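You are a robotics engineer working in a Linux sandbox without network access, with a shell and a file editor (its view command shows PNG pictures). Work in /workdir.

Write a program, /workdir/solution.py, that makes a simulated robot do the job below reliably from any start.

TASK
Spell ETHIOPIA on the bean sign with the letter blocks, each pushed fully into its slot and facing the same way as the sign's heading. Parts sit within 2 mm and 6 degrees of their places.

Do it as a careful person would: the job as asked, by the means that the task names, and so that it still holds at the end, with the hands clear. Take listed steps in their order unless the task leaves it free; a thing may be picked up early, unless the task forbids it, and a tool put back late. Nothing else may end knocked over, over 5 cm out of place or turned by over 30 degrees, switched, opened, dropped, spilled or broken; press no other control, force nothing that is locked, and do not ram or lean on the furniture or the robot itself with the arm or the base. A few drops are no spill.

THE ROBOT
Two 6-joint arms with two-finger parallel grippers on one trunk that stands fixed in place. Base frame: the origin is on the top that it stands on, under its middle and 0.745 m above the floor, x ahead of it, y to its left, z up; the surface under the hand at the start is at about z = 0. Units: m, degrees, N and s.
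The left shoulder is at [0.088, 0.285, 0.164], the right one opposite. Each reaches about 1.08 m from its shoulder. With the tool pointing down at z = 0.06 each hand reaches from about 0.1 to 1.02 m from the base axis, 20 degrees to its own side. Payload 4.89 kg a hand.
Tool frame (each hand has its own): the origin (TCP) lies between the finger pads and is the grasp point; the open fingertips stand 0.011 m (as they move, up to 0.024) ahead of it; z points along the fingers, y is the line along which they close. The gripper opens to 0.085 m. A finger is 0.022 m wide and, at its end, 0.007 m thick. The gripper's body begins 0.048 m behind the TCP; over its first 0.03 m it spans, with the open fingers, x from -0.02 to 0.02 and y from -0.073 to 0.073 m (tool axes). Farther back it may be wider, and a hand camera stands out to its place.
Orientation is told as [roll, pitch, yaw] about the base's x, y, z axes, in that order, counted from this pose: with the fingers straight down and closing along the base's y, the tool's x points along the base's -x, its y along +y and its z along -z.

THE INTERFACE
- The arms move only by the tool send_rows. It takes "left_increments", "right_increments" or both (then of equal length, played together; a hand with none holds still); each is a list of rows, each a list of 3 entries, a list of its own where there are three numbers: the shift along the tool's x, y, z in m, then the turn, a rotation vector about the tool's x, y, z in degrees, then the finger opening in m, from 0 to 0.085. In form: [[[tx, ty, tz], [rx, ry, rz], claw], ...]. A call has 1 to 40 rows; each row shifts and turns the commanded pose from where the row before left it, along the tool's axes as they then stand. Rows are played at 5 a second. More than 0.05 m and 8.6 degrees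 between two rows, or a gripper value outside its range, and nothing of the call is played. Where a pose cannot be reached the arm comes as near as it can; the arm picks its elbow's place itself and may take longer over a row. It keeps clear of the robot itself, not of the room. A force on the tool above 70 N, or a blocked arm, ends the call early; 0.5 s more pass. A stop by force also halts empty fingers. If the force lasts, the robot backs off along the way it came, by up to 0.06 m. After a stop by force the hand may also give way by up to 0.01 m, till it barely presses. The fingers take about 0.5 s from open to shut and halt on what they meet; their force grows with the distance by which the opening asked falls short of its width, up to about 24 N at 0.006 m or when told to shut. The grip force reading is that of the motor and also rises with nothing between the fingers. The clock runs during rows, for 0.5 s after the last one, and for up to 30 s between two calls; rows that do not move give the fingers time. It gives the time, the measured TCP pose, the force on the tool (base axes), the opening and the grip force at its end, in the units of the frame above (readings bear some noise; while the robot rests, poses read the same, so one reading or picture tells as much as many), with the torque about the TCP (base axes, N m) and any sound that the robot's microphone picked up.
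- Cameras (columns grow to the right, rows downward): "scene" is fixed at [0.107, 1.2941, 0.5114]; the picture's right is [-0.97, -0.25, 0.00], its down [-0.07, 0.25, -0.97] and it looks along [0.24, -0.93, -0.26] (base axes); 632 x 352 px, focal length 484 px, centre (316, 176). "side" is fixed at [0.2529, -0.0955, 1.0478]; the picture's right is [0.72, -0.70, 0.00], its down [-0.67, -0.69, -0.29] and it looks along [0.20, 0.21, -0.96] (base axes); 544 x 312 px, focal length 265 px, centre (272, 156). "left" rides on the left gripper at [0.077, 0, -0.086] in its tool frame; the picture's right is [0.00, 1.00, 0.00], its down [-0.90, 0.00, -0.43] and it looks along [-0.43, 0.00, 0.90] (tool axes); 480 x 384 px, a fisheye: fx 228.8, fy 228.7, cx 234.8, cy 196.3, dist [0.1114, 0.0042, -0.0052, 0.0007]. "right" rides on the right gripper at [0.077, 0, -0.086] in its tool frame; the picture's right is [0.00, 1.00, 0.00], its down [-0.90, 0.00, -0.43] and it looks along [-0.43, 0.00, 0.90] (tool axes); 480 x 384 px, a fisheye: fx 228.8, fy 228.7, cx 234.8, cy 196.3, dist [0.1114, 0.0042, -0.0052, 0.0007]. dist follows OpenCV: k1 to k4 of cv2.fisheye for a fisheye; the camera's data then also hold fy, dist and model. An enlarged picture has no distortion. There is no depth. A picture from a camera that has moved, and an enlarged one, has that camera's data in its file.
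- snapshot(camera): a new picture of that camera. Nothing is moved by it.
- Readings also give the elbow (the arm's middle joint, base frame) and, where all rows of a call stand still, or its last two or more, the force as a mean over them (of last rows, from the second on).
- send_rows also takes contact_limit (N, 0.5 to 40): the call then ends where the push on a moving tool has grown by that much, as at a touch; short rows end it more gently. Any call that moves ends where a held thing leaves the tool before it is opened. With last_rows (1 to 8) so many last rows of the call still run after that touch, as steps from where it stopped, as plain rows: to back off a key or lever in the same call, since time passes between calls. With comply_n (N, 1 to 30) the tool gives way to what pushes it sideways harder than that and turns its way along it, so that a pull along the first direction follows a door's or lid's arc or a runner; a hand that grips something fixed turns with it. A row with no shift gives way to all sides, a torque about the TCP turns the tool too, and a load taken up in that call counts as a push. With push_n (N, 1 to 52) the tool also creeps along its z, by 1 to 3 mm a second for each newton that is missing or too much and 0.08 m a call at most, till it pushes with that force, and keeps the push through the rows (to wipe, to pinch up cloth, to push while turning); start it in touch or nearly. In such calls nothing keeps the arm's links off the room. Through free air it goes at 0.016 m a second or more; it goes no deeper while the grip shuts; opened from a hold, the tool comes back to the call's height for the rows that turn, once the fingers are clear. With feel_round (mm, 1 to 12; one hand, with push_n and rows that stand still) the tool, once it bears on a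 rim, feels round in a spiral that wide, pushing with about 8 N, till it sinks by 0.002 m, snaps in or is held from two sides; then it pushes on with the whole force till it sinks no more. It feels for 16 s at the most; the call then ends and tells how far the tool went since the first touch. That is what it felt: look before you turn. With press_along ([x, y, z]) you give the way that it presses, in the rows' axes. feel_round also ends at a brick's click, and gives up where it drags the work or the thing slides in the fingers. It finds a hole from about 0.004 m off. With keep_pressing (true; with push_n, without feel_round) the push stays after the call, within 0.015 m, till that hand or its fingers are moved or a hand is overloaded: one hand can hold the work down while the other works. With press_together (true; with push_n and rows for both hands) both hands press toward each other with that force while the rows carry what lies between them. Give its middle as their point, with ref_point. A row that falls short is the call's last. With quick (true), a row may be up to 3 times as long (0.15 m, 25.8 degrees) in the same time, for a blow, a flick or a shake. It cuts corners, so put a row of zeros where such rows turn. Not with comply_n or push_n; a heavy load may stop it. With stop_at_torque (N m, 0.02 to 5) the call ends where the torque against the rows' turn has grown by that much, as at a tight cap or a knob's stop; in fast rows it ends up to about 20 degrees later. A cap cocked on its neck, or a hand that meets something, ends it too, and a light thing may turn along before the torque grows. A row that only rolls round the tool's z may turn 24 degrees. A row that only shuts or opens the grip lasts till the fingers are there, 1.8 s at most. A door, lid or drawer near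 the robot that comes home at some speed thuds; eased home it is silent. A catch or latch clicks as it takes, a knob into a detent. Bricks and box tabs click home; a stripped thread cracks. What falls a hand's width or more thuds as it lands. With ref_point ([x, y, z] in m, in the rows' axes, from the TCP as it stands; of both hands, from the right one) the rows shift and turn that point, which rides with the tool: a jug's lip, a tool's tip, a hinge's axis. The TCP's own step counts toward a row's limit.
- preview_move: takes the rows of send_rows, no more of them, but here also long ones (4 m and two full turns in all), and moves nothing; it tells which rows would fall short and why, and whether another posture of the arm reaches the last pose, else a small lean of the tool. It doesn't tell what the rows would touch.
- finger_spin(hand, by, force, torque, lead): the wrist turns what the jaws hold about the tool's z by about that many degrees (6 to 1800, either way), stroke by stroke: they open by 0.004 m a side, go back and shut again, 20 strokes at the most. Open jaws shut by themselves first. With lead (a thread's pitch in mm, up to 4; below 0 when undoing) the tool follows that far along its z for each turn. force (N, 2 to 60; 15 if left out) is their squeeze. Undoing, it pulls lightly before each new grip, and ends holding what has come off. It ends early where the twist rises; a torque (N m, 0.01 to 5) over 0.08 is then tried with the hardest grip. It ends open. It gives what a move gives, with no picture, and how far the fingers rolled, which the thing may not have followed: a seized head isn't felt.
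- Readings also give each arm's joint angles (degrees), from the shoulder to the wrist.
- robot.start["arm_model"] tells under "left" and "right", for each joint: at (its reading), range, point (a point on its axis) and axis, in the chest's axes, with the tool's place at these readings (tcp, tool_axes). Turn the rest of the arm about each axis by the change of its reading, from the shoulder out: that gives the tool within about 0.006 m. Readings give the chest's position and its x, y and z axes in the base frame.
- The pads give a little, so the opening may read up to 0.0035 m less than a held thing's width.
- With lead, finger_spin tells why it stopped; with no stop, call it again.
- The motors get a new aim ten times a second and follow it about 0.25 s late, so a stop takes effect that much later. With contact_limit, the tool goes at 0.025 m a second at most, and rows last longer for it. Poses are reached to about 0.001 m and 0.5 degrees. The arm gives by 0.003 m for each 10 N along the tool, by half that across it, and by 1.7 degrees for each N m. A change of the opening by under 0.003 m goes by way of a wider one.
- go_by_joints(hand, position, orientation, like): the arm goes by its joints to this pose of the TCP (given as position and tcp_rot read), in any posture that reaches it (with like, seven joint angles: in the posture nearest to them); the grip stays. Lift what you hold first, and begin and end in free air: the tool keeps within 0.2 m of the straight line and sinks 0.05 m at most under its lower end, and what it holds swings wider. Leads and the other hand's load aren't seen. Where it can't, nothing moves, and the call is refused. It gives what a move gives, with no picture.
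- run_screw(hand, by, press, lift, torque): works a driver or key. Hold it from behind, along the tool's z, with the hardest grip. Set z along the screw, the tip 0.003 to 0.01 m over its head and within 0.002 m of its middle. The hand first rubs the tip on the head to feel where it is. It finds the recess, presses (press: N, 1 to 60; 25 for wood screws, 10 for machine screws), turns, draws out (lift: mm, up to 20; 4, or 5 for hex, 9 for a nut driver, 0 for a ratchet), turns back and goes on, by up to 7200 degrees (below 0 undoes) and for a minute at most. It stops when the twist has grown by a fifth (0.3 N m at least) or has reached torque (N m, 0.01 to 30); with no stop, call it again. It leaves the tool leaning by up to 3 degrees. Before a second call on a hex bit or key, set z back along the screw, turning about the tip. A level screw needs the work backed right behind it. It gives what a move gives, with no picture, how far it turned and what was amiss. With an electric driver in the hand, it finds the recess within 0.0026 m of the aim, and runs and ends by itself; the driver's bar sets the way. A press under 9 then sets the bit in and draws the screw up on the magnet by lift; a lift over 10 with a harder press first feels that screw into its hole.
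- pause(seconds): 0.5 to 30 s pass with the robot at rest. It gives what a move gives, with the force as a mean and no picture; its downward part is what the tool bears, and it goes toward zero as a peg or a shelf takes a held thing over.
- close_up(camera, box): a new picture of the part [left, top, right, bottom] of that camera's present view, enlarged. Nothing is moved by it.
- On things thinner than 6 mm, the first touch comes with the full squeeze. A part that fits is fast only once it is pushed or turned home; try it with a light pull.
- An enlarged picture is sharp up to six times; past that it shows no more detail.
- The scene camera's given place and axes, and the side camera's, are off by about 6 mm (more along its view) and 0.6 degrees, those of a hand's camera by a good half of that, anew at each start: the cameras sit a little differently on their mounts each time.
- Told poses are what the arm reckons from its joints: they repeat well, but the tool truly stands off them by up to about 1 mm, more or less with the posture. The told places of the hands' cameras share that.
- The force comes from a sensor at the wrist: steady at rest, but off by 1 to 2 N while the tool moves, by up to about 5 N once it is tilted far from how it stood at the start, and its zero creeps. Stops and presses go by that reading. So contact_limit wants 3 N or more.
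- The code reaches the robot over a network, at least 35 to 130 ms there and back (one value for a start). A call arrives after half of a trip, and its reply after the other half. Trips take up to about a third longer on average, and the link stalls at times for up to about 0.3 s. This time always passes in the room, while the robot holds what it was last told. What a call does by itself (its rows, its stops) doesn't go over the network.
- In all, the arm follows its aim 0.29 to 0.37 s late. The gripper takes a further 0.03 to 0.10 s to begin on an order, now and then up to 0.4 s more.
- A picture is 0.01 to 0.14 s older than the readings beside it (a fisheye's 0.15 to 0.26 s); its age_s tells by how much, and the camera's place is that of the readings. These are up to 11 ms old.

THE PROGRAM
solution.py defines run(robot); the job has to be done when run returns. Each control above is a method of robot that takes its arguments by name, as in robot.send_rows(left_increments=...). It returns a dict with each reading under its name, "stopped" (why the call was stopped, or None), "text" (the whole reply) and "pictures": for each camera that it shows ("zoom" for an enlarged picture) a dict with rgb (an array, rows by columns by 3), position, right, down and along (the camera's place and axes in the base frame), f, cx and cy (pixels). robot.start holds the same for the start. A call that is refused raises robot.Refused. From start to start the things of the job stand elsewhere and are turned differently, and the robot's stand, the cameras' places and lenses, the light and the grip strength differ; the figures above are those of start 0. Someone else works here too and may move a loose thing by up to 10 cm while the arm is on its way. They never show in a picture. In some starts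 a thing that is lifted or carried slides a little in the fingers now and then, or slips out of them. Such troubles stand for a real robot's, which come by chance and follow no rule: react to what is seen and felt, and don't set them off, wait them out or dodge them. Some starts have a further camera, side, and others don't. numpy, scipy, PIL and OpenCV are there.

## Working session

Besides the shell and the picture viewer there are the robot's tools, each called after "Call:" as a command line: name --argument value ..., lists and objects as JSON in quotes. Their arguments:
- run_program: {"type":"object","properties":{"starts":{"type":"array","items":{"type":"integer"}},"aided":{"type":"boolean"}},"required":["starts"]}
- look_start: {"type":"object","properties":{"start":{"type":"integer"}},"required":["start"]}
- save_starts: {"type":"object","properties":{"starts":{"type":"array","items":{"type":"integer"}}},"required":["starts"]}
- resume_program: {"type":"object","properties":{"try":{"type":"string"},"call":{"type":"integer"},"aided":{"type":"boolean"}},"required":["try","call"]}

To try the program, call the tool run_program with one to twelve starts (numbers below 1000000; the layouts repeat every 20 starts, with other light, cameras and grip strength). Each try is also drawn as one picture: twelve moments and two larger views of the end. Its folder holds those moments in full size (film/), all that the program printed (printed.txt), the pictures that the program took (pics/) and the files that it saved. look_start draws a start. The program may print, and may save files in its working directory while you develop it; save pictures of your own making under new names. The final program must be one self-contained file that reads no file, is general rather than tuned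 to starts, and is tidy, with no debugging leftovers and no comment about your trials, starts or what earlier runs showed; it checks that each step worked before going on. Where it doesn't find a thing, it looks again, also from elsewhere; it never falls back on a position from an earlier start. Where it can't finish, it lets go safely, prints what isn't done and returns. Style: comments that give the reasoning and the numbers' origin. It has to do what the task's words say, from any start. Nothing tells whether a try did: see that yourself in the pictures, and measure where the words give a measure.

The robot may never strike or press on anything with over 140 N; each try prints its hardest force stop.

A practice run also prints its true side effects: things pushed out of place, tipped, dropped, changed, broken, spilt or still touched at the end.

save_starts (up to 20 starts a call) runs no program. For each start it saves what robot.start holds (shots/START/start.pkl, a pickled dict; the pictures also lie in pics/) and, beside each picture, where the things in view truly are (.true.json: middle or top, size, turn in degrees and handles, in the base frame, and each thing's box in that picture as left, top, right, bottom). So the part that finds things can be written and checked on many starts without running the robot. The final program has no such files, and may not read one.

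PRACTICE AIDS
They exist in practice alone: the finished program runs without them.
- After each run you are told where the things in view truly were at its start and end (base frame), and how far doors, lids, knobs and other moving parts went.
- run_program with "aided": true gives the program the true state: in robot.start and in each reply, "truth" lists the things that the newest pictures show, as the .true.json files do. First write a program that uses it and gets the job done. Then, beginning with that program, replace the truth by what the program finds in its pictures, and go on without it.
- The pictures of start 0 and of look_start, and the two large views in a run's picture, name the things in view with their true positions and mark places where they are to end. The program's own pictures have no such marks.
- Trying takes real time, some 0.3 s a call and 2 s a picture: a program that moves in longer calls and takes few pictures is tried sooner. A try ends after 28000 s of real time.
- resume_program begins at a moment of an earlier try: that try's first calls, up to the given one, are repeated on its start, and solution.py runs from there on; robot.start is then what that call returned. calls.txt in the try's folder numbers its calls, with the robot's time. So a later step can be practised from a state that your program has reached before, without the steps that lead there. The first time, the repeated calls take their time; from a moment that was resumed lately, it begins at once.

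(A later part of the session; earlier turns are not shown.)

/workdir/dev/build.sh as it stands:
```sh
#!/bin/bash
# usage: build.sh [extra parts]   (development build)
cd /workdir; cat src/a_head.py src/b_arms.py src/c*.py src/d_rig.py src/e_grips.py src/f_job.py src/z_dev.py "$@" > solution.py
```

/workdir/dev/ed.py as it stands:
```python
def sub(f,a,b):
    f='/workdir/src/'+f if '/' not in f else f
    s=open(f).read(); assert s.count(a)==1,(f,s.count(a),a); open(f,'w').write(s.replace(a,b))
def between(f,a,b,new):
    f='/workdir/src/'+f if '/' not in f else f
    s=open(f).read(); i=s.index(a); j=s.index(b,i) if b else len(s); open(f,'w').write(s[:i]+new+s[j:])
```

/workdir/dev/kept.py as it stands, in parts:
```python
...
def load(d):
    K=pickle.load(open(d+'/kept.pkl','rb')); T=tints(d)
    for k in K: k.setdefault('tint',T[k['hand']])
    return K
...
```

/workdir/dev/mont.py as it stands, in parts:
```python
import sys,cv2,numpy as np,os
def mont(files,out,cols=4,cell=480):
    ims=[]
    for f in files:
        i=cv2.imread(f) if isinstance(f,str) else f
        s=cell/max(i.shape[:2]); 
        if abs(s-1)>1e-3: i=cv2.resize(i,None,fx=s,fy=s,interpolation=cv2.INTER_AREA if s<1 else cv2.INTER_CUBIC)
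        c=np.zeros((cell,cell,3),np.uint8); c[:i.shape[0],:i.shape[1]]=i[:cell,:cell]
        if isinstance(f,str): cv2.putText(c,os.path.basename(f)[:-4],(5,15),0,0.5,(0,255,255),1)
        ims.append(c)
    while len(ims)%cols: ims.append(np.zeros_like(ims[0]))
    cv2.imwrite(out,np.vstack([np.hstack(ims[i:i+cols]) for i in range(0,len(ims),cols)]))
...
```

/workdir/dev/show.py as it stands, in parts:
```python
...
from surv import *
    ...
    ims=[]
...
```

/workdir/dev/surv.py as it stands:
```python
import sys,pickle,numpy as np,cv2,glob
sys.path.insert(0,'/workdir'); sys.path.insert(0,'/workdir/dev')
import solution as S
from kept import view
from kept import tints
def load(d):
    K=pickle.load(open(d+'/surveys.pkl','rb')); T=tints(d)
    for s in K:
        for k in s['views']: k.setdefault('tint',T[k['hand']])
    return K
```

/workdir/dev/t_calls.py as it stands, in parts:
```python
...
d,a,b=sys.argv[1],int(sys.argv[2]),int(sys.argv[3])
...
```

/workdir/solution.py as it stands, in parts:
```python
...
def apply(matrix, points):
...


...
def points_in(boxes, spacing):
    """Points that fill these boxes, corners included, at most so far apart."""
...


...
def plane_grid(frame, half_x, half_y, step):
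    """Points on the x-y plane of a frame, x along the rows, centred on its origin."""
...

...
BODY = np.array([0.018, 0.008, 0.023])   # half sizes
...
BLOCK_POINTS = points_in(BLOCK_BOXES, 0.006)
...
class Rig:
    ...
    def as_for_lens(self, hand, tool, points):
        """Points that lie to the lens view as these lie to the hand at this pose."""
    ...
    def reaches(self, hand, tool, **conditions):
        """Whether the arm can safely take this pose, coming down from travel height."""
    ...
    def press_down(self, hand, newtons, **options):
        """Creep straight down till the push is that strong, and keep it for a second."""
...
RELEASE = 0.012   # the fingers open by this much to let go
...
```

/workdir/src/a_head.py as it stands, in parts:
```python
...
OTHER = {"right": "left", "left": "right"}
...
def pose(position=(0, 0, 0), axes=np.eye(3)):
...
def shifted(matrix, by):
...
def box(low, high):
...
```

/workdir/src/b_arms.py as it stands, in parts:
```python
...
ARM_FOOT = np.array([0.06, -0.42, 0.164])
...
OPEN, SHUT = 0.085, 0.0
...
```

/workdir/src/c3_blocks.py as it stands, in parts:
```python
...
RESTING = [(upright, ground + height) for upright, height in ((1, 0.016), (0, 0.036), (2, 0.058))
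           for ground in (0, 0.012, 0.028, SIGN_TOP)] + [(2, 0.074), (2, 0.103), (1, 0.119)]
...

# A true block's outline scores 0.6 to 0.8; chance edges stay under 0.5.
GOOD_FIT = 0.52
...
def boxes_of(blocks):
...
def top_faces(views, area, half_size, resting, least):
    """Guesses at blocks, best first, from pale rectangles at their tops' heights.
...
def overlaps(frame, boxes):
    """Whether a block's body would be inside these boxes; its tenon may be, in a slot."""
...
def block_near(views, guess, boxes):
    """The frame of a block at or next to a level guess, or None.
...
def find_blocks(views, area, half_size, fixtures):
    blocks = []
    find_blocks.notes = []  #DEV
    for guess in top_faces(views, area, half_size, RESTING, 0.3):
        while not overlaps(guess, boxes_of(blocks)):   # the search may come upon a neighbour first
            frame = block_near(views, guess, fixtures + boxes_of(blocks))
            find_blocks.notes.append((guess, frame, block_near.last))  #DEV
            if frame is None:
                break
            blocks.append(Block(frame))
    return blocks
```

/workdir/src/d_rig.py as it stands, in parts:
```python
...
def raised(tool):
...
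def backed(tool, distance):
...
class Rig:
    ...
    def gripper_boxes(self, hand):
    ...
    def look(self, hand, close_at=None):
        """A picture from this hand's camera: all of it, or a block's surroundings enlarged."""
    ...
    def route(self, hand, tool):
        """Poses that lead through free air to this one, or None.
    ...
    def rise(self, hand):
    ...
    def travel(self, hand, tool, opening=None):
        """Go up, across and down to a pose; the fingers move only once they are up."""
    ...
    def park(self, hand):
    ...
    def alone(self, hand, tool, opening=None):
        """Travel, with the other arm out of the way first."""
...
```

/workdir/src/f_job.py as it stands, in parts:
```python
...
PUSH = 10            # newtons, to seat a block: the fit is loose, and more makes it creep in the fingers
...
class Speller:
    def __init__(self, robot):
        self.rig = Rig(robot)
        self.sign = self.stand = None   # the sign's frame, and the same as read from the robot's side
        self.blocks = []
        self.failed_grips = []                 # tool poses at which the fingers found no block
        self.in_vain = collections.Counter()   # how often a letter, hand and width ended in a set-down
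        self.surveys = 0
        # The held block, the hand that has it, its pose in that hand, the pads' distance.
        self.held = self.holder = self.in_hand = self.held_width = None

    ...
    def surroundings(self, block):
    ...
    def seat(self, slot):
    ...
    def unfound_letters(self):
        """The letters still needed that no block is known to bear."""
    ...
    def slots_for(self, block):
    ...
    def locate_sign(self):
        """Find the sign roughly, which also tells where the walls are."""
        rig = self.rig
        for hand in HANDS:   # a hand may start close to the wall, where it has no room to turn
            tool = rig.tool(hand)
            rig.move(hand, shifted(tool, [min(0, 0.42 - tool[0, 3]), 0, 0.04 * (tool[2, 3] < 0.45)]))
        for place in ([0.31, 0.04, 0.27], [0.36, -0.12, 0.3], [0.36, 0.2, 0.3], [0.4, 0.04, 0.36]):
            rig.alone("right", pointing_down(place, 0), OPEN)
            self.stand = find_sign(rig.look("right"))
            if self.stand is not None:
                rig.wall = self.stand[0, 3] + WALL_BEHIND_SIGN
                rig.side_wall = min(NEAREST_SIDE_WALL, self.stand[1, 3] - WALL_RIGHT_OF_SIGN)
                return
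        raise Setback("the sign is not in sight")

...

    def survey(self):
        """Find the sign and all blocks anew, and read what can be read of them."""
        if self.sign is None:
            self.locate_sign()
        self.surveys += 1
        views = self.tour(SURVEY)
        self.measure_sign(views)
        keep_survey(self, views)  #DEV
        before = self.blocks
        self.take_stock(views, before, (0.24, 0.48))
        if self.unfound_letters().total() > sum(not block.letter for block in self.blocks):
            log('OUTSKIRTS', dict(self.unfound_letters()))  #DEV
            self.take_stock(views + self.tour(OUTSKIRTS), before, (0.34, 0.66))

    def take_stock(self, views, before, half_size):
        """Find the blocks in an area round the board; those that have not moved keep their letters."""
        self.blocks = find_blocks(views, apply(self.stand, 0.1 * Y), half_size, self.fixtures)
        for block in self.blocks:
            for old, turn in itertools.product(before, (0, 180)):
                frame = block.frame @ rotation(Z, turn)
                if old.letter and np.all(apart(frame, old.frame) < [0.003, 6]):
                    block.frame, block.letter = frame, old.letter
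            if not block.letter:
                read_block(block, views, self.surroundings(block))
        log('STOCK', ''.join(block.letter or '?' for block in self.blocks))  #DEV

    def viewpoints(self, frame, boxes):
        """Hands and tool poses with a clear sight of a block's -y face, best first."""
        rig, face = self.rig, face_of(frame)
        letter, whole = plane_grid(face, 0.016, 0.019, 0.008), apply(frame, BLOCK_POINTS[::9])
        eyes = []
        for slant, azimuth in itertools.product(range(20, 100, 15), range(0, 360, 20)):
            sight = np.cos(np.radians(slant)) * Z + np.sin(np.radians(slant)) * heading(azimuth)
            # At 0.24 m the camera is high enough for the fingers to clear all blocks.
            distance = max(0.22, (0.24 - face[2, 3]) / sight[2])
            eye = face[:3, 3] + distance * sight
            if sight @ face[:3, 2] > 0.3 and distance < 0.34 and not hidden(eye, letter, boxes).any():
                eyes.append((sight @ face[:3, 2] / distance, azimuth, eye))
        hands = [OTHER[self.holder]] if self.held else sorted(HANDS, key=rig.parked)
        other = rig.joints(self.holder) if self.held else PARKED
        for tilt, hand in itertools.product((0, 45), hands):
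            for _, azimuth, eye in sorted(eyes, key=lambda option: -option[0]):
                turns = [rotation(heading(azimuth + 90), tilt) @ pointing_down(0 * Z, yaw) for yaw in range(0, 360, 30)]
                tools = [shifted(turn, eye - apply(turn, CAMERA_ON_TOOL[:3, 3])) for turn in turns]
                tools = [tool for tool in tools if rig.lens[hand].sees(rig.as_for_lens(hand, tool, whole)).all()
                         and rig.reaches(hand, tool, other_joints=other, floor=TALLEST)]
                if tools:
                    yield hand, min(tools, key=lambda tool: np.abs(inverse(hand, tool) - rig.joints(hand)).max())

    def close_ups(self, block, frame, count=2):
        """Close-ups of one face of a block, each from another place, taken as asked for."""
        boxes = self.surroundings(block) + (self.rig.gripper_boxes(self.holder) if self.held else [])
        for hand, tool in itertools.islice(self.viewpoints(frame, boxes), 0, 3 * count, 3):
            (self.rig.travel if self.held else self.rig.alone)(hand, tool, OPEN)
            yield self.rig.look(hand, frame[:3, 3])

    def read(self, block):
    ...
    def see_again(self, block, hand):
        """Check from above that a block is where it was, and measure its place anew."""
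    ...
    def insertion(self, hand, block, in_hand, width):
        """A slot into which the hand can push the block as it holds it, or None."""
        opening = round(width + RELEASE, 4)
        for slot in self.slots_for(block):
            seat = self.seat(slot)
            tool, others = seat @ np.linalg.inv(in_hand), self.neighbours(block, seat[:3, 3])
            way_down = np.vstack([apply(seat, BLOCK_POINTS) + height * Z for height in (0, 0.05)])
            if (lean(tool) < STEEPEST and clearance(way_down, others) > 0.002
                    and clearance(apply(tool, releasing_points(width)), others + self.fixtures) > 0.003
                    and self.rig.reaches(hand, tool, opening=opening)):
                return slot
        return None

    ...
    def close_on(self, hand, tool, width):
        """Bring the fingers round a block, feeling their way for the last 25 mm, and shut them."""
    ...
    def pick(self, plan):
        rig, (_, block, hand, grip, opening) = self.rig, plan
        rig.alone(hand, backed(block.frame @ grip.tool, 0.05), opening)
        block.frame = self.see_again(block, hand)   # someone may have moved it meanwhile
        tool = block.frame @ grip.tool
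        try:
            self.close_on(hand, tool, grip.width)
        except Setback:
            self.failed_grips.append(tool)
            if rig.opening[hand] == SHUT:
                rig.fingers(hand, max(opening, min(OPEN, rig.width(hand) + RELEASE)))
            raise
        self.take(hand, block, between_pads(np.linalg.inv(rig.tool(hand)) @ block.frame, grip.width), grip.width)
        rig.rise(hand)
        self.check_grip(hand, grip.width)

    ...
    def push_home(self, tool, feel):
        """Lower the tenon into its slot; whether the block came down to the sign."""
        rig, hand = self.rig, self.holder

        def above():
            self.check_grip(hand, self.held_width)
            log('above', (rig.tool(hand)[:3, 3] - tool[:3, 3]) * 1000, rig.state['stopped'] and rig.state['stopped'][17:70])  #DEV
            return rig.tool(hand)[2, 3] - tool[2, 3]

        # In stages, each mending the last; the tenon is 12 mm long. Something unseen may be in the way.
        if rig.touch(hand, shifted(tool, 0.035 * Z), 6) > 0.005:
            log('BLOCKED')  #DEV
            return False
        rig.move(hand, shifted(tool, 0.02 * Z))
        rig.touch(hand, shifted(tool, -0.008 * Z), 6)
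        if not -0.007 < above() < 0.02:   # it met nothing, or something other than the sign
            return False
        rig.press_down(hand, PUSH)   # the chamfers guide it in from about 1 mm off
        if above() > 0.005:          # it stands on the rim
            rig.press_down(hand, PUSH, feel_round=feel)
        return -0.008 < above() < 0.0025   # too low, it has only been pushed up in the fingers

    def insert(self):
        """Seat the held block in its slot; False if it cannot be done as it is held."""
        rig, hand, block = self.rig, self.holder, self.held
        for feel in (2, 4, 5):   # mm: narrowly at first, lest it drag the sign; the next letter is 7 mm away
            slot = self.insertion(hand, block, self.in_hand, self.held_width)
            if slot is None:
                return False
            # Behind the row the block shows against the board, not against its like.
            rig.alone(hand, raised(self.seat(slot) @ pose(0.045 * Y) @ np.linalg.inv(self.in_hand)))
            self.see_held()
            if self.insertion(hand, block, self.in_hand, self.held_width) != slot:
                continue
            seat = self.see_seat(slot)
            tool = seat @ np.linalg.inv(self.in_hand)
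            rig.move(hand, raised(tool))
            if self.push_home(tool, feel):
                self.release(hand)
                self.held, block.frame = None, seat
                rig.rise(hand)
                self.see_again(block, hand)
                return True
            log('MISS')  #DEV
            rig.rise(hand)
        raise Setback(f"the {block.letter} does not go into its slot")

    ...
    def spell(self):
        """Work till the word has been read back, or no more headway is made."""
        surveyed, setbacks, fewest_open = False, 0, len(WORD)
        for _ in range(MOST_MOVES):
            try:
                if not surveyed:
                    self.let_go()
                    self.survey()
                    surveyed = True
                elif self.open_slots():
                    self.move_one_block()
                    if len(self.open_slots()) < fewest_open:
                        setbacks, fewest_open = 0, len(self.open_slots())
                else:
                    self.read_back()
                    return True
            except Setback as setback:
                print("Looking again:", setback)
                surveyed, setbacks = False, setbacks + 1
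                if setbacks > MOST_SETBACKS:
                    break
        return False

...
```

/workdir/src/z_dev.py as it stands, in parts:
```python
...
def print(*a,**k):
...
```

View /tmp/m.png

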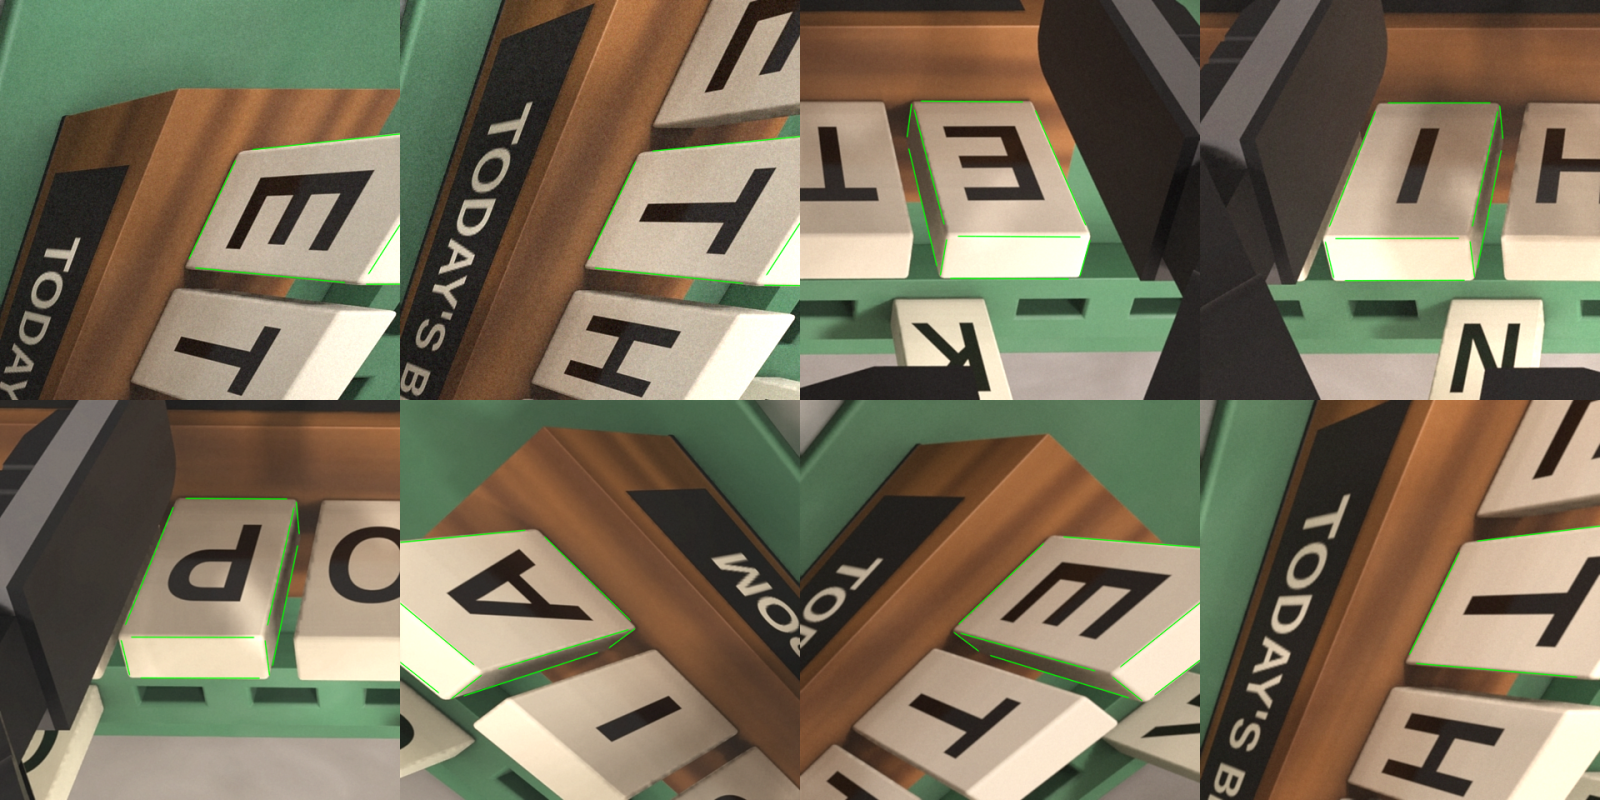

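```bash
cd /workdir; python - <<'EOF'
import sys; sys.path.insert(0,'dev')
from ed import *
sub('f_job.py','''        letter, whole = plane_grid(face, 0.016, 0.019, 0.008), apply(frame, BLOCK_POINTS[::9])
''','''        letter, with_margin = plane_grid(face, 0.016, 0.019, 0.008), points_in([(frame, BODY + 0.01)], 0.02)
''')
sub('f_job.py','rig.as_for_lens(hand, tool, whole)','rig.as_for_lens(hand, tool, with_margin)')
sub('f_job.py','''            rig.press_down(hand, PUSH, feel_round=feel)
''','''            rig.press_down(hand, PUSH, feel_round=feel)
        if above() > 0.001:          # it may have been on its way down when the press ended
            rig.press_down(hand, PUSH)
''')
sub('f_job.py','''        opening = round(width + RELEASE, 4)
        for slot in self.slots_for(block):''','''        for slot in self.slots_for(block):''')
sub('f_job.py','''                    and self.rig.reaches(hand, tool, opening=opening)):
                return slot''','''                    and self.rig.reaches(hand, tool, opening=width + RELEASE)):
                return slot''')
EOF
dev/build.sh; grep -n "functools.cache" -A2 solution.py | grep def
```

```text
215-def hand_spheres(opening):
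275-def gripper_points(opening):
352-    def beside_fingers(self):
757-def glyph(letter):
```

Call:
run_program --starts '[40,42,45,53,55,57,44,48,56,41]' --aided true

```text
start 40: the program ran to its end; ended at 489 s after 260 calls; force stops 0; side effects: none; picture: runs/014_start40/film.png
truly, at the start (base frame, m): letter e block middle [0.517, -0.028, 0.018], turned 50.0 degrees; letter t block middle [0.514, 0.076, 0.018], turned -25.0 degrees; letter h block middle [0.504, 0.26, 0.008], turned -75.0 degrees; letter i block middle [0.348, 0.128, 0.041], turned 161.0 degrees; letter o block middle [0.347, 0.174, 0.041], turned 112.0 degrees; letter p block middle [0.359, 0.307, 0.041], turned 140.0 degrees; letter i block middle [0.515, -0.098, 0.008], turned 101.0 degrees; letter a block middle [0.522, 0.154, 0.008], turned 77.0 degrees; letter c block middle [0.405, -0.136, 0.045], turned -90.0 degrees; letter l block middle [0.405, -0.228, 0.045], turned -90.0 degrees; letter k block middle [0.405, 0.186, 0.045], turned -90.0 degrees; letter n block middle [0.405, 0.048, 0.045], turned -90.0 degrees; green parts board middle [0.335, 0.025, 0.014], turned -90.0 degrees; bean sign middle [0.275, 0.025, 0.035], turned -90.0 degrees
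truly, at the end (base frame, m): letter e block middle [0.275, 0.176, 0.074], turned -90.0 degrees; letter t block middle [0.275, 0.132, 0.074], turned -90.0 degrees; letter h block middle [0.275, 0.09, 0.074], turned -90.0 degrees; letter i block middle [0.275, 0.046, 0.074], turned -90.0 degrees; letter o block middle [0.275, 0.003, 0.074], turned -90.0 degrees; letter p block middle [0.275, -0.04, 0.074], turned -90.0 degrees; letter i block middle [0.275, -0.083, 0.074], turned -90.0 degrees; letter a block middle [0.275, -0.125, 0.074], turned -90.0 degrees
ETHIOPIA is spelt and has been read back from the sign.
real 883 cpu 39

start 42: the program ran to its end; ended at 386 s after 220 calls; force stops 0; side effects: none; picture: runs/014_start42/film.png
truly, at the start (base frame, m): letter e block middle [0.407, 0.247, 0.041], turned -52.0 degrees; letter t block middle [0.391, 0.068, 0.041], turned -88.0 degrees; letter h block middle [0.398, -0.109, 0.041], turned -65.0 degrees; letter i block middle [0.405, 0.178, 0.041], turned 45.0 degrees; letter o block middle [0.306, 0.147, 0.041], turned 3.0 degrees; letter p block middle [0.303, 0.009, 0.041], turned 36.0 degrees; letter i block middle [0.382, -0.248, 0.008], turned -135.0 degrees; letter a block middle [0.338, 0.395, 0.029], turned -99.0 degrees; letter k block middle [0.355, 0.236, 0.045], turned -90.0 degrees; letter n block middle [0.355, 0.098, 0.045], turned -90.0 degrees; letter l block middle [0.355, -0.178, 0.045], turned -90.0 degrees; green parts board middle [0.285, 0.075, 0.014], turned -90.0 degrees; letter c block middle [0.355, -0.086, 0.045], turned -90.0 degrees; bean sign middle [0.225, 0.075, 0.035], turned -90.0 degrees
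truly, at the end (base frame, m): letter e block middle [0.225, 0.225, 0.074], turned -90.0 degrees; letter t block middle [0.225, 0.182, 0.074], turned -89.0 degrees; letter h block middle [0.225, 0.139, 0.074], turned -90.0 degrees; letter i block middle [0.225, 0.096, 0.074], turned -90.0 degrees; letter o block middle [0.225, 0.053, 0.074], turned -90.0 degrees; letter p block middle [0.225, 0.01, 0.074], turned -90.0 degrees; letter i block middle [0.225, -0.032, 0.074], turned -90.0 degrees; letter a block middle [0.225, -0.076, 0.074], turned -90.0 degrees
ETHIOPIA is spelt and has been read back from the sign.
real 696 cpu 36

start 45: the program ran to its end; ended at 349 s after 204 calls; force stops 0; side effects: none; picture: runs/014_start45/film.png
truly, at the start (base frame, m): letter e block middle [0.268, 0.226, 0.041], turned -175.0 degrees; letter t block middle [0.259, 0.18, 0.041], turned 103.0 degrees; letter h block middle [0.261, 0.269, 0.041], turned 138.0 degrees; letter i block middle [0.352, -0.068, 0.041], turned -144.0 degrees; letter o block middle [0.39, -0.132, 0.029], turned 131.0 degrees; letter p block middle [0.254, -0.011, 0.041], turned -65.0 degrees; letter i block middle [0.345, 0.045, 0.041], turned 76.0 degrees; letter a block middle [0.38, 0.276, 0.029], turned -106.0 degrees; letter c block middle [0.305, -0.136, 0.045], turned -90.0 degrees; letter l block middle [0.305, -0.228, 0.045], turned -90.0 degrees; letter n block middle [0.305, 0.048, 0.045], turned -90.0 degrees; green parts board middle [0.235, 0.025, 0.014], turned -90.0 degrees; letter k block middle [0.305, 0.186, 0.045], turned -90.0 degrees
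truly, at the end (base frame, m): letter e block middle [0.175, 0.175, 0.074], turned -90.0 degrees; letter t block middle [0.175, 0.132, 0.074], turned -90.0 degrees; letter h block middle [0.175, 0.089, 0.074], turned -90.0 degrees; letter i block middle [0.175, 0.046, 0.074], turned -90.0 degrees; letter o block middle [0.175, 0.003, 0.074], turned -90.0 degrees; letter p block middle [0.175, -0.04, 0.074], turned -90.0 degrees; letter i block middle [0.175, -0.083, 0.074], turned -90.0 degrees; letter a block middle [0.175, -0.126, 0.074], turned -90.0 degrees
ETHIOPIA is spelt and has been read back from the sign.
real 670 cpu 45

start 53: the program ran to its end; ended at 398 s after 230 calls; force stops 0; side effects: none; picture: runs/014_start53/film.png
truly, at the start (base frame, m): letter e block middle [0.355, 0.111, 0.041], turned 29.0 degrees; letter t block middle [0.308, 0.202, 0.041], turned 17.0 degrees; letter h block middle [0.517, 0.099, 0.018], turned -135.0 degrees; letter i block middle [0.35, -0.157, 0.041], turned 63.0 degrees; letter o block middle [0.49, 0.127, 0.029], turned 161.0 degrees; letter p block middle [0.463, 0.311, 0.008], turned 177.0 degrees; letter i block middle [0.48, 0.013, 0.029], turned 56.0 degrees; letter a block middle [0.338, 0.05, 0.041], turned 115.0 degrees; letter c block middle [0.405, -0.186, 0.045], turned -90.0 degrees; letter l block middle [0.405, -0.278, 0.045], turned -90.0 degrees; letter n block middle [0.405, -0.002, 0.045], turned -90.0 degrees; green parts board middle [0.335, -0.025, 0.014], turned -90.0 degrees; bean sign middle [0.275, -0.025, 0.035], turned -90.0 degrees; letter k block middle [0.405, 0.136, 0.045], turned -90.0 degrees
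truly, at the end (base frame, m): letter e block middle [0.276, 0.125, 0.074], turned -90.0 degrees; letter t block middle [0.276, 0.083, 0.074], turned -90.0 degrees; letter h block middle [0.276, 0.039, 0.074], turned -90.0 degrees; letter i block middle [0.276, -0.133, 0.074], turned -90.0 degrees; letter o block middle [0.276, -0.046, 0.074], turned -90.0 degrees; letter p block middle [0.276, -0.089, 0.074], turned -90.0 degrees; letter i block middle [0.276, -0.003, 0.074], turned -90.0 degrees; letter a block middle [0.276, -0.176, 0.074], turned -90.0 degrees
ETHIOPIA is spelt and has been read back from the sign.
real 731 cpu 35

start 55: the program ran to its end; ended at 349 s after 213 calls; force stops 0; side effects: none; picture: runs/014_start55/film.png
truly, at the start (base frame, m): letter e block middle [0.455, -0.291, 0.041], turned 93.0 degrees; letter t block middle [0.447, -0.234, 0.041], turned 158.0 degrees; letter h block middle [0.496, -0.207, 0.029], turned -127.0 degrees; letter i block middle [0.439, -0.019, 0.041], turned 90.0 degrees; letter o block middle [0.479, 0.076, 0.029], turned 153.0 degrees; letter p block middle [0.345, 0.055, 0.041], turned 46.0 degrees; letter i block middle [0.36, -0.187, 0.041], turned -131.0 degrees; letter a block middle [0.437, 0.307, 0.029], turned -23.0 degrees; letter n block middle [0.405, -0.002, 0.045], turned -90.0 degrees; letter k block middle [0.405, 0.136, 0.045], turned -90.0 degrees; green parts board middle [0.335, -0.025, 0.014], turned -90.0 degrees; letter c block middle [0.405, -0.186, 0.045], turned -90.0 degrees; bean sign middle [0.275, -0.025, 0.035], turned -90.0 degrees; letter l block middle [0.405, -0.278, 0.045], turned -90.0 degrees
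truly, at the end (base frame, m): letter e block middle [0.275, 0.125, 0.074], turned -90.0 degrees; letter t block middle [0.275, 0.082, 0.074], turned -90.0 degrees; letter h block middle [0.275, 0.039, 0.074], turned -90.0 degrees; letter i block middle [0.275, -0.133, 0.074], turned -90.0 degrees; letter o block middle [0.275, -0.047, 0.074], turned -90.0 degrees; letter p block middle [0.275, -0.09, 0.074], turned -90.0 degrees; letter i block middle [0.275, -0.004, 0.074], turned -90.0 degrees; letter a block middle [0.275, -0.176, 0.074], turned -90.0 degrees
ETHIOPIA is spelt and has been read back from the sign.
real 647 cpu 37

start 57: the program ran to its end; ended at 437 s after 237 calls; force stops 0; side effects: none; picture: runs/014_start57/film.png
truly, at the start (base frame, m): letter e block middle [0.399, -0.185, 0.008], turned -97.0 degrees; letter t block middle [0.26, -0.046, 0.041], turned 16.0 degrees; letter h block middle [0.406, -0.087, 0.018], turned -35.0 degrees; letter i block middle [0.4, 0.087, 0.029], turned 30.0 degrees; letter o block middle [0.259, -0.202, 0.041], turned -117.0 degrees; letter p block middle [0.385, 0.139, 0.029], turned 65.0 degrees; letter i block middle [0.266, -0.005, 0.041], turned 169.0 degrees; letter a block middle [0.226, 0.277, 0.041], turned -3.0 degrees; letter l block middle [0.305, -0.228, 0.045], turned -90.0 degrees; letter n block middle [0.305, 0.048, 0.045], turned -90.0 degrees; letter k block middle [0.305, 0.186, 0.045], turned -90.0 degrees; letter c block middle [0.305, -0.136, 0.045], turned -90.0 degrees
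truly, at the end (base frame, m): letter e block middle [0.175, 0.176, 0.074], turned -90.0 degrees; letter t block middle [0.175, 0.132, 0.074], turned -89.0 degrees; letter h block middle [0.175, 0.089, 0.074], turned -90.0 degrees; letter i block middle [0.175, 0.046, 0.074], turned -90.0 degrees; letter o block middle [0.175, 0.003, 0.074], turned -90.0 degrees; letter p block middle [0.175, -0.04, 0.074], turned -90.0 degrees; letter i block middle [0.175, -0.082, 0.074], turned -90.0 degrees; letter a block middle [0.175, -0.125, 0.074], turned -90.0 degrees
ETHIOPIA is spelt and has been read back from the sign.
real 814 cpu 43

start 44: the program ran to its end; ended at 520 s after 286 calls; force stops 0; side effects: none; picture: runs/014_start44/film.png
truly, at the start (base frame, m): letter e block middle [0.264, 0.211, 0.041], turned 32.0 degrees; letter t block middle [0.353, -0.168, 0.041], turned -85.0 degrees; letter h block middle [0.388, 0.194, 0.008], turned 167.0 degrees; letter i block middle [0.425, -0.078, 0.018], turned -172.0 degrees; letter o block middle [0.271, 0.282, 0.041], turned -70.0 degrees; letter p block middle [0.275, 0.419, 0.008], turned -161.0 degrees; letter i block middle [0.251, 0.057, 0.041], turned 105.0 degrees; letter a block middle [0.369, 0.377, 0.029], turned -8.0 degrees; letter n block middle [0.305, 0.098, 0.045], turned -90.0 degrees; letter c block middle [0.305, -0.086, 0.045], turned -90.0 degrees; letter l block middle [0.305, -0.178, 0.045], turned -90.0 degrees; letter k block middle [0.305, 0.236, 0.045], turned -90.0 degrees; green parts board middle [0.235, 0.075, 0.014], turned -90.0 degrees; bean sign middle [0.175, 0.075, 0.035], turned -90.0 degrees
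truly, at the end (base frame, m): letter e block middle [0.175, 0.225, 0.074], turned -90.0 degrees; letter t block middle [0.175, 0.182, 0.074], turned -90.0 degrees; letter h block middle [0.175, 0.139, 0.074], turned -90.0 degrees; letter i block middle [0.176, -0.032, 0.074], turned -90.0 degrees; letter o block middle [0.176, 0.053, 0.074], turned -90.0 degrees; letter p block middle [0.175, 0.01, 0.074], turned -90.0 degrees; letter i block middle [0.175, 0.096, 0.074], turned -90.0 degrees; letter a block middle [0.175, -0.076, 0.074], turned -90.0 degrees
Looking again: there is no free way for the right arm
ETHIOPIA is spelt and has been read back from the sign.
real 961 cpu 86

start 48: the program ran to its end; ended at 370 s after 220 calls; force stops 0; side effects: none; picture: runs/014_start48/film.png
truly, at the start (base frame, m): letter e block middle [0.298, 0.165, 0.041], turned 35.0 degrees; letter t block middle [0.191, -0.051, 0.041], turned -141.0 degrees; letter h block middle [0.208, 0.102, 0.041], turned -152.0 degrees; letter i block middle [0.217, -0.143, 0.041], turned -54.0 degrees; letter o block middle [0.347, 0.139, 0.029], turned 88.0 degrees; letter p block middle [0.171, 0.303, 0.008], turned -151.0 degrees; letter i block middle [0.341, -0.22, 0.029], turned -63.0 degrees; letter a block middle [0.209, 0.187, 0.041], turned -66.0 degrees; letter k block middle [0.255, 0.136, 0.045], turned -90.0 degrees; letter c block middle [0.255, -0.186, 0.045], turned -90.0 degrees; letter l block middle [0.255, -0.278, 0.045], turned -90.0 degrees
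truly, at the end (base frame, m): letter e block middle [0.125, 0.125, 0.074], turned -90.0 degrees; letter t block middle [0.125, 0.082, 0.074], turned -90.0 degrees; letter h block middle [0.125, 0.039, 0.074], turned -90.0 degrees; letter i block middle [0.125, -0.004, 0.074], turned -89.0 degrees; letter o block middle [0.125, -0.047, 0.074], turned -90.0 degrees; letter p block middle [0.125, -0.09, 0.074], turned -90.0 degrees; letter i block middle [0.125, -0.133, 0.074], turned -90.0 degrees; letter a block middle [0.125, -0.176, 0.074], turned -90.0 degrees
ETHIOPIA is spelt and has been read back from the sign.
real 713 cpu 39

start 56: the program ran to its end; ended at 415 s after 229 calls; force stops 0; side effects: none; picture: runs/014_start56/film.png
truly, at the start (base frame, m): letter e block middle [0.343, 0.475, 0.008], turned 21.0 degrees; letter t block middle [0.444, 0.282, 0.029], turned 95.0 degrees; letter h block middle [0.433, 0.412, 0.029], turned -46.0 degrees; letter i block middle [0.407, 0.223, 0.041], turned 132.0 degrees; letter o block middle [0.469, -0.037, 0.018], turned 172.0 degrees; letter p block middle [0.279, 0.387, 0.041], turned 61.0 degrees; letter i block middle [0.291, -0.129, 0.041], turned 57.0 degrees; letter a block middle [0.444, 0.343, 0.029], turned 130.0 degrees; letter k block middle [0.355, 0.286, 0.045], turned -90.0 degrees; letter c block middle [0.355, -0.036, 0.045], turned -90.0 degrees; letter l block middle [0.355, -0.128, 0.045], turned -90.0 degrees; letter n block middle [0.355, 0.148, 0.045], turned -90.0 degrees
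truly, at the end (base frame, m): letter e block middle [0.225, 0.276, 0.074], turned -90.0 degrees; letter t block middle [0.225, 0.233, 0.074], turned -89.0 degrees; letter h block middle [0.226, 0.189, 0.074], turned -90.0 degrees; letter i block middle [0.225, 0.147, 0.074], turned -90.0 degrees; letter o block middle [0.226, 0.103, 0.074], turned -90.0 degrees; letter p block middle [0.226, 0.061, 0.074], turned -90.0 degrees; letter i block middle [0.225, 0.017, 0.074], turned -90.0 degrees; letter a block middle [0.226, -0.026, 0.074], turned -90.0 degrees
ETHIOPIA is spelt and has been read back from the sign.
real 786 cpu 38

start 41: the program ran to its end; ended at 380 s after 215 calls; force stops 0; side effects: none; picture: runs/014_start41/film.png
truly, at the start (base frame, m): letter e block middle [0.444, -0.076, 0.041], turned -116.0 degrees; letter t block middle [0.473, 0.068, 0.029], turned -11.0 degrees; letter h block middle [0.408, 0.322, 0.029], turned 50.0 degrees; letter i block middle [0.349, -0.182, 0.041], turned -63.0 degrees; letter o block middle [0.49, -0.196, 0.029], turned 127.0 degrees; letter p block middle [0.343, 0.192, 0.041], turned 48.0 degrees; letter i block middle [0.496, -0.236, 0.008], turned -67.0 degrees; letter a block middle [0.496, 0.213, 0.029], turned -99.0 degrees; letter k block middle [0.405, 0.136, 0.045], turned -90.0 degrees; letter l block middle [0.405, -0.278, 0.045], turned -90.0 degrees; letter n block middle [0.405, -0.002, 0.045], turned -90.0 degrees; letter c block middle [0.405, -0.186, 0.045], turned -90.0 degrees; green parts board middle [0.335, -0.025, 0.014], turned -90.0 degrees; bean sign middle [0.275, -0.025, 0.035], turned -90.0 degrees
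truly, at the end (base frame, m): letter e block middle [0.276, 0.125, 0.074], turned -90.0 degrees; letter t block middle [0.276, 0.082, 0.074], turned -90.0 degrees; letter h block middle [0.275, 0.039, 0.074], turned -90.0 degrees; letter i block middle [0.276, -0.004, 0.074], turned -90.0 degrees; letter o block middle [0.276, -0.047, 0.074], turned -90.0 degrees; letter p block middle [0.276, -0.09, 0.074], turned -90.0 degrees; letter i block middle [0.276, -0.133, 0.074], turned -90.0 degrees; letter a block middle [0.276, -0.176, 0.074], turned -90.0 degrees
ETHIOPIA is spelt and has been read back from the sign.
real 682 cpu 34
```

```bash
cd /workdir; grep "MISS\|BLOCKED\|NUDGE\|OUTSK\|leant\|back . None\|slot False\|STOPPED\|SOUND" runs/014_*/dev.txt | cut -c1-120;  grep -h STOCK runs/014_*/dev.txt | awk '{printf "%s ",$4}'; echo; grep -B6 -A3 "no free way" runs/014_start44/dev.txt | cut -c1-150
```

```text
runs/014_start45/dev.txt: 240.8 #135 slot False
runs/014_start57/dev.txt: 197.9 #99 slot False
runs/014_start57/dev.txt: 209.5 #105 MISS
runs/014_start57/dev.txt: 213.4 #110 slot False
KNOC?I?HLETP KCNL?PETOHIA OPCN?IKEHIL? IKENC?OLIT?A?? INKCE?LOIAT? KNTCI?PLHIAO TNKCHAIEL??I EKINCATL?I?O ?PCNILITEHAO NKCLII??OEPH ETNKCILOPIHA 
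  54.4 #34 SIGN [3.83 1.17 0.00] 0.08 {'right': 24, 'left': 25}
  54.4 #34 STOCK IKENC?OLIT?A??
 102.0 #44 PRINT Looking again: there is no free way for the right arm
 151.1 #73 SIGN [-0.06 0.06 0.00] 0.0413 {'right': 21, 'left': 25}
 151.1 #73 STOCK INKCE?LOIAT?
 151.1 #73 PLAN O left 0.00 0 0.0160 0.0300 0.00
```

```bash
cd /workdir; python dev/t_calls.py runs/014_start44 34 46 | cut -c1-150; grep -B3 -A8 "slot False" runs/014_start57/dev.txt | cut -c1-130|head -20; rm -f /tmp/found.pkl; OMP_NUM_THREADS=1 python dev/t_surv.py 'runs/014_start44' 0; python - <<'EOF'
import sys,glob,cv2,json; sys.path.insert(0,'/workdir/dev')
from mont import mont
import pickle
ims=[]
for d,calls in (('runs/014_start45',[135]),('runs/014_start57',[99,110])):
    c=pickle.load(open(d+'/calls.pkl','rb'))
    files=sorted(glob.glob(d+'/pics/*_zoom.png')); zi=[i+1 for i,x in enumerate(c) if x[0]=='close_up']
    for k in calls: ims.append(cv2.imread(files[zi.index(k)]))
mont(ims,'/tmp/a.png',3,480)
EOF
```

```text
34 snapshot left
35 l 21  [0.0875, -0.1091, 0.1685] [0.0, 0.3, 0.0] w 0.0851 q [ 72   8 108 116  90  72] F [0.2, -0.6, -0.3] 
36 close_up left
37 l 2  [0.0876, -0.1085, 0.195] [0.0, 0.3, -0.1] w 0.0851 q [ 72   7 106 112  90  72] F [0.4, -0.5, -0.5] 
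38 l 14  [0.178, 0.0486, 0.1536] [0.0, -0.2, 90.3] w 0.0851 q [ 52 -11 129 118  90 143] F [0.4, -0.2, 0.8] 
39 close_up left
40 l 3  [0.1777, 0.0488, 0.1952] [-0.2, 0.0, 90.2] w 0.0851 q [ 52 -14 125 111  90 143] F [0.1, -0.6, 0.1] 
41 l 4  [0.1706, 0.0026, 0.1545] [-0.1, -0.1, 90.2] w 0.0851 q [ 57  -4 124 119  90 147] F [0.1, -0.2, 0.5] 
42 close_up left
43 l 3  [0.171, 0.0029, 0.1946] [-0.1, 0.0, 90.2] w 0.0851 q [ 57  -7 119 112  90 147] F [0.1, -0.6, -0.7] 
44 l 15  [0.243, 0.2109, 0.633] [-0.2, 0.2, 0.0] w 0.0851 q [ 20 -15  55  40  90  20] F [-0.1, -0.4, -0.5] 
45 r 15  [0.2378, 0.073, 0.2003] [-0.2, 0.1, -90.2] w 0.0851 q [ 55   6 106 112  90 146] F [-0.3, -0.8, 0.4] 
46 snapshot right
 179.8 #89 PLAN T right 1.27 0 0.0360 0.05 0.00
 183.3 #92 again T 0.66 [0.0008 1.58] 0.66 [0.0008 2.01]
 197.9 #98 held [0.67 0.78 0.27 0.69] 1.00 [0.0005 0.0296]
 197.9 #99 slot False
 206.0 #103 above [0.43 -0.37 2.66] (right hand): the force on the tool changed by as muc
 207.8 #104 above [0.53 -0.27 2.66] None
 207.8 #104 above [0.53 -0.27 2.66] None
 209.5 #105 above [0.53 -0.07 2.66] None
 209.5 #105 MISS
 213.4 #109 held [0.60 0.76 0.13 0.67] 1.00 [0.0055 0.0045]
 213.4 #110 slot False
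 220.7 #114 above [0.68 0.23 10.19] (right hand): the force on the tool changed by as muc
 222.4 #115 above [0.38 0.13 6.69] None
 240.1 #116 above [1.08 -0.07 0.09] None
 240.1 #116 above [1.08 -0.07 0.09] None
 243.1 #119 again T 0.62 [0.0004 1.16] 0.62 [0.0005 1.46]
 243.1 #119 PLAN I right 0.00 0 0.0160 0.0300 0.00
 246.5 #122 again I 0.64 [0.0007 0.44] 0.64 [0.0007 0.52]
 260.4 #128 held [0.76 0.50 0.27] 1.00 [0.0010 0.08]
014_start44 0 14 32.4s 22   GHOST [0.051, -0.142, 0.074] [0.105, -0.138, 0.046]
```

View /tmp/a.png

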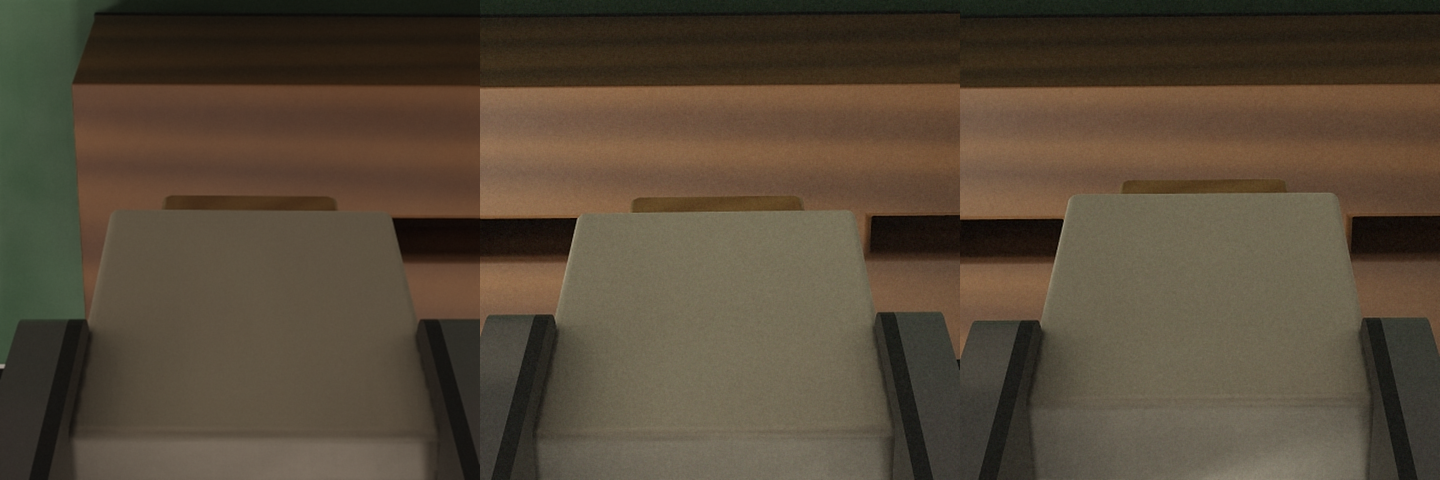

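```bash
cd /workdir; python - <<'EOF'
import sys; sys.path.insert(0,'dev')
from ed import *
sub('f_job.py','''            # Behind the row the block shows against the board, not against its like.
            rig.alone(hand, raised(self.seat(slot) @ pose(0.045 * Y) @ np.linalg.inv(self.in_hand)))
''','''            # Behind the row the block shows against the board, not against its like.
            # A camera that looks on from behind needs more distance, or the block hides the slot.
            tool, back = self.seat(slot) @ np.linalg.inv(self.in_hand), self.stand[:3, 1]
            rig.alone(hand, raised(shifted(tool, back * (0.045 + 0.04 * max(0, tool[:3, 0] @ back)))))
''')
sub('f_job.py','''            (self.rig.travel if self.held else self.rig.alone)(hand, tool, OPEN)
            yield self.rig.look(hand, frame[:3, 3])
''','''            if not self.held:
                rig.park(OTHER[hand])
            rig.rise(hand)
            if rig.route(hand, raised(tool)):
                rig.travel(hand, tool, OPEN)
                yield rig.look(hand, frame[:3, 3])
''')
sub('f_job.py','''        boxes = self.surroundings(block) + (self.rig.gripper_boxes(self.holder) if self.held else [])
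''','''        rig = self.rig
        boxes = self.surroundings(block) + (rig.gripper_boxes(self.holder) if self.held else [])
''')
sub('f_job.py','''        rig.alone(hand, backed(block.frame @ grip.tool, 0.05), opening)
        block.frame = self.see_again(block, hand)   # someone may have moved it meanwhile
        tool = block.frame @ grip.tool
        try:
            self.close_on(hand, tool, grip.width)
        except Setback:
            self.failed_grips.append(tool)
''','''        try:
            rig.alone(hand, backed(block.frame @ grip.tool, 0.05), opening)
            block.frame = self.see_again(block, hand)   # someone may have moved it meanwhile
            self.close_on(hand, block.frame @ grip.tool, grip.width)
        except Setback:
            self.failed_grips.append(block.frame @ grip.tool)
''')
sub('f_job.py','''# tool poses at which the fingers found no block''','''# tool poses at which a block could not be picked up''')
sub('f_job.py','''    def survey(self):
        """Find the sign and all blocks anew, and read what can be read of them."""''','''    def survey(self, thorough=False):
        """Find the sign and all blocks anew, and read what can be read of them.

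        If letters are missing, the search widens; unless it is to be thorough,
        unread blocks are first hoped to bear them."""''')
sub('f_job.py','''        if self.unfound_letters().total() > sum(not block.letter for block in self.blocks):''','''        if self.unfound_letters().total() > (0 if thorough else sum(not block.letter for block in self.blocks)):''')
sub('f_job.py','''                    self.survey()
''','''                    self.survey(thorough=setbacks > 2)
''')
sub('f_job.py','''for block in self.blocks))  #DEV
''','''for block in self.blocks), [block.middle for block in self.blocks if not block.letter])  #DEV
''')
sub('c3_blocks.py','''    for guess in top_faces(views, area, half_size, RESTING, 0.3):
        while not overlaps(guess, boxes_of(blocks)):   # the search may come upon a neighbour first
            frame = block_near(views, guess, fixtures + boxes_of(blocks))
''','''    for guess in top_faces(views, area, half_size, RESTING, 0.3):
        while not overlaps(guess, ROBOT_BOXES + boxes_of(blocks)):   # the search may come upon a neighbour first
            frame = block_near(views, guess, ROBOT_BOXES + fixtures + boxes_of(blocks))
''')
sub('c3_blocks.py','''# A true block's outline scores''','''# The robot's trunk and the arms' feet have pale parts with edges, too.
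ROBOT_BOXES = [box([-0.12, left - 0.06, 0], [ahead + 0.06, left + 0.06, 0.2])
               for ahead, left in ((0, 0), ARM_FOOT[:2], ARM_FOOT[:2] * [1, -1])]

# A true block's outline scores''')
EOF
dev/build.sh; OMP_NUM_THREADS=1 python dev/t_surv.py 'runs/01[34]_start[45][478]' 0;  OMP_NUM_THREADS=1 python dev/t_surv.py 'runs/013_start17'
```

```text
014_start44 0 12 17.8s 17   
014_start48 0 12 30.6s 17   
014_start57 0 12 31.0s 16   
013_start17 0 13 29.3s 15   GHOST [0.055, 0.085, 0.047]
013_start17 1 11 25.9s 12 MISS h(0.527,0.106,0.018) tilt 90  
013_start17 2 11 33.9s 21 MISS h(0.527,0.106,0.018) tilt 90  
013_start17 3 11 32.2s 17 MISS h(0.527,0.106,0.018) tilt 90  
013_start17 4 11 31.5s 17 MISS h(0.527,0.107,0.018) tilt 90  
```

```bash
cd /workdir; python dev/show.py /tmp/found.pkl 013_start17,0,0.055,0.085,0.047; python - <<'EOF'
import sys; sys.path.insert(0,'/workdir/dev')
from surv import *
L=pickle.load(open('/tmp/found.pkl','rb')); s=load('runs/013_start17')[0]
for g,f,last in L['runs/013_start17',0][2]:
    print(np.round(S.apply(np.linalg.inv(s['stand']),g[:3,3])+[0,0,.057],3), None if f is None else (np.round(S.apply(np.linalg.inv(s['stand']),f[:3,3])+[0,0,.057],3),f[2,:3].round(2)), np.round(last,2))
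EOF
```

```text
[0.21  0.23  0.008] (array([0.211, 0.23 , 0.008]), array([ 0., -1., -0.])) [0.81 0.79 0.78]
[-0.024  0.13   0.051] (array([-0.023,  0.13 ,  0.051]), array([0., 0., 1.])) [0.77 0.74 0.74]
[0.07  0.086 0.047] (array([0.071, 0.085, 0.047]), array([0., 0., 1.])) [0.82 0.79 0.79]
[-0.162  0.13   0.051] (array([-0.161,  0.13 ,  0.051]), array([0., 0., 1.])) [0.8  0.77 0.76]
[0.03  0.092 0.047] (array([0.03 , 0.091, 0.047]), array([0., 0., 1.])) [0.81 0.78 0.77]
[0.16  0.13  0.051] (array([0.161, 0.13 , 0.051]), array([0., 0., 1.])) [0.78 0.74 0.74]
[0.252 0.13  0.051] (array([0.253, 0.13 , 0.051]), array([0., 0., 1.])) [0.77 0.74 0.74]
[0.226 0.084 0.047] (array([0.227, 0.084, 0.047]), array([0., 0., 1.])) [0.78 0.74 0.74]
[0.112 0.238 0.018] (array([0.112, 0.237, 0.018]), array([1., 0., 0.])) [0.79 0.75 0.75]
[-0.062  0.224  0.035] (array([-0.062,  0.225,  0.035]), array([0., 0., 1.])) [0.67 0.64 0.64]
[-0.114  0.21   0.035] (array([-0.114,  0.21 ,  0.035]), array([0., 0., 1.])) [0.71 0.69 0.69]
[-0.252  0.052  0.047] (array([-0.252,  0.051,  0.046]), array([ 0.01, -0.03,  1.  ])) [0.79 0.79 0.8 ]
[0.048 0.096 0.018] None []
[0.256 0.132 0.02 ] None []
[0.054 0.086 0.051] (array([0.055, 0.085, 0.047]), array([ 0.17, -0.03,  0.98])) [0.54]
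```

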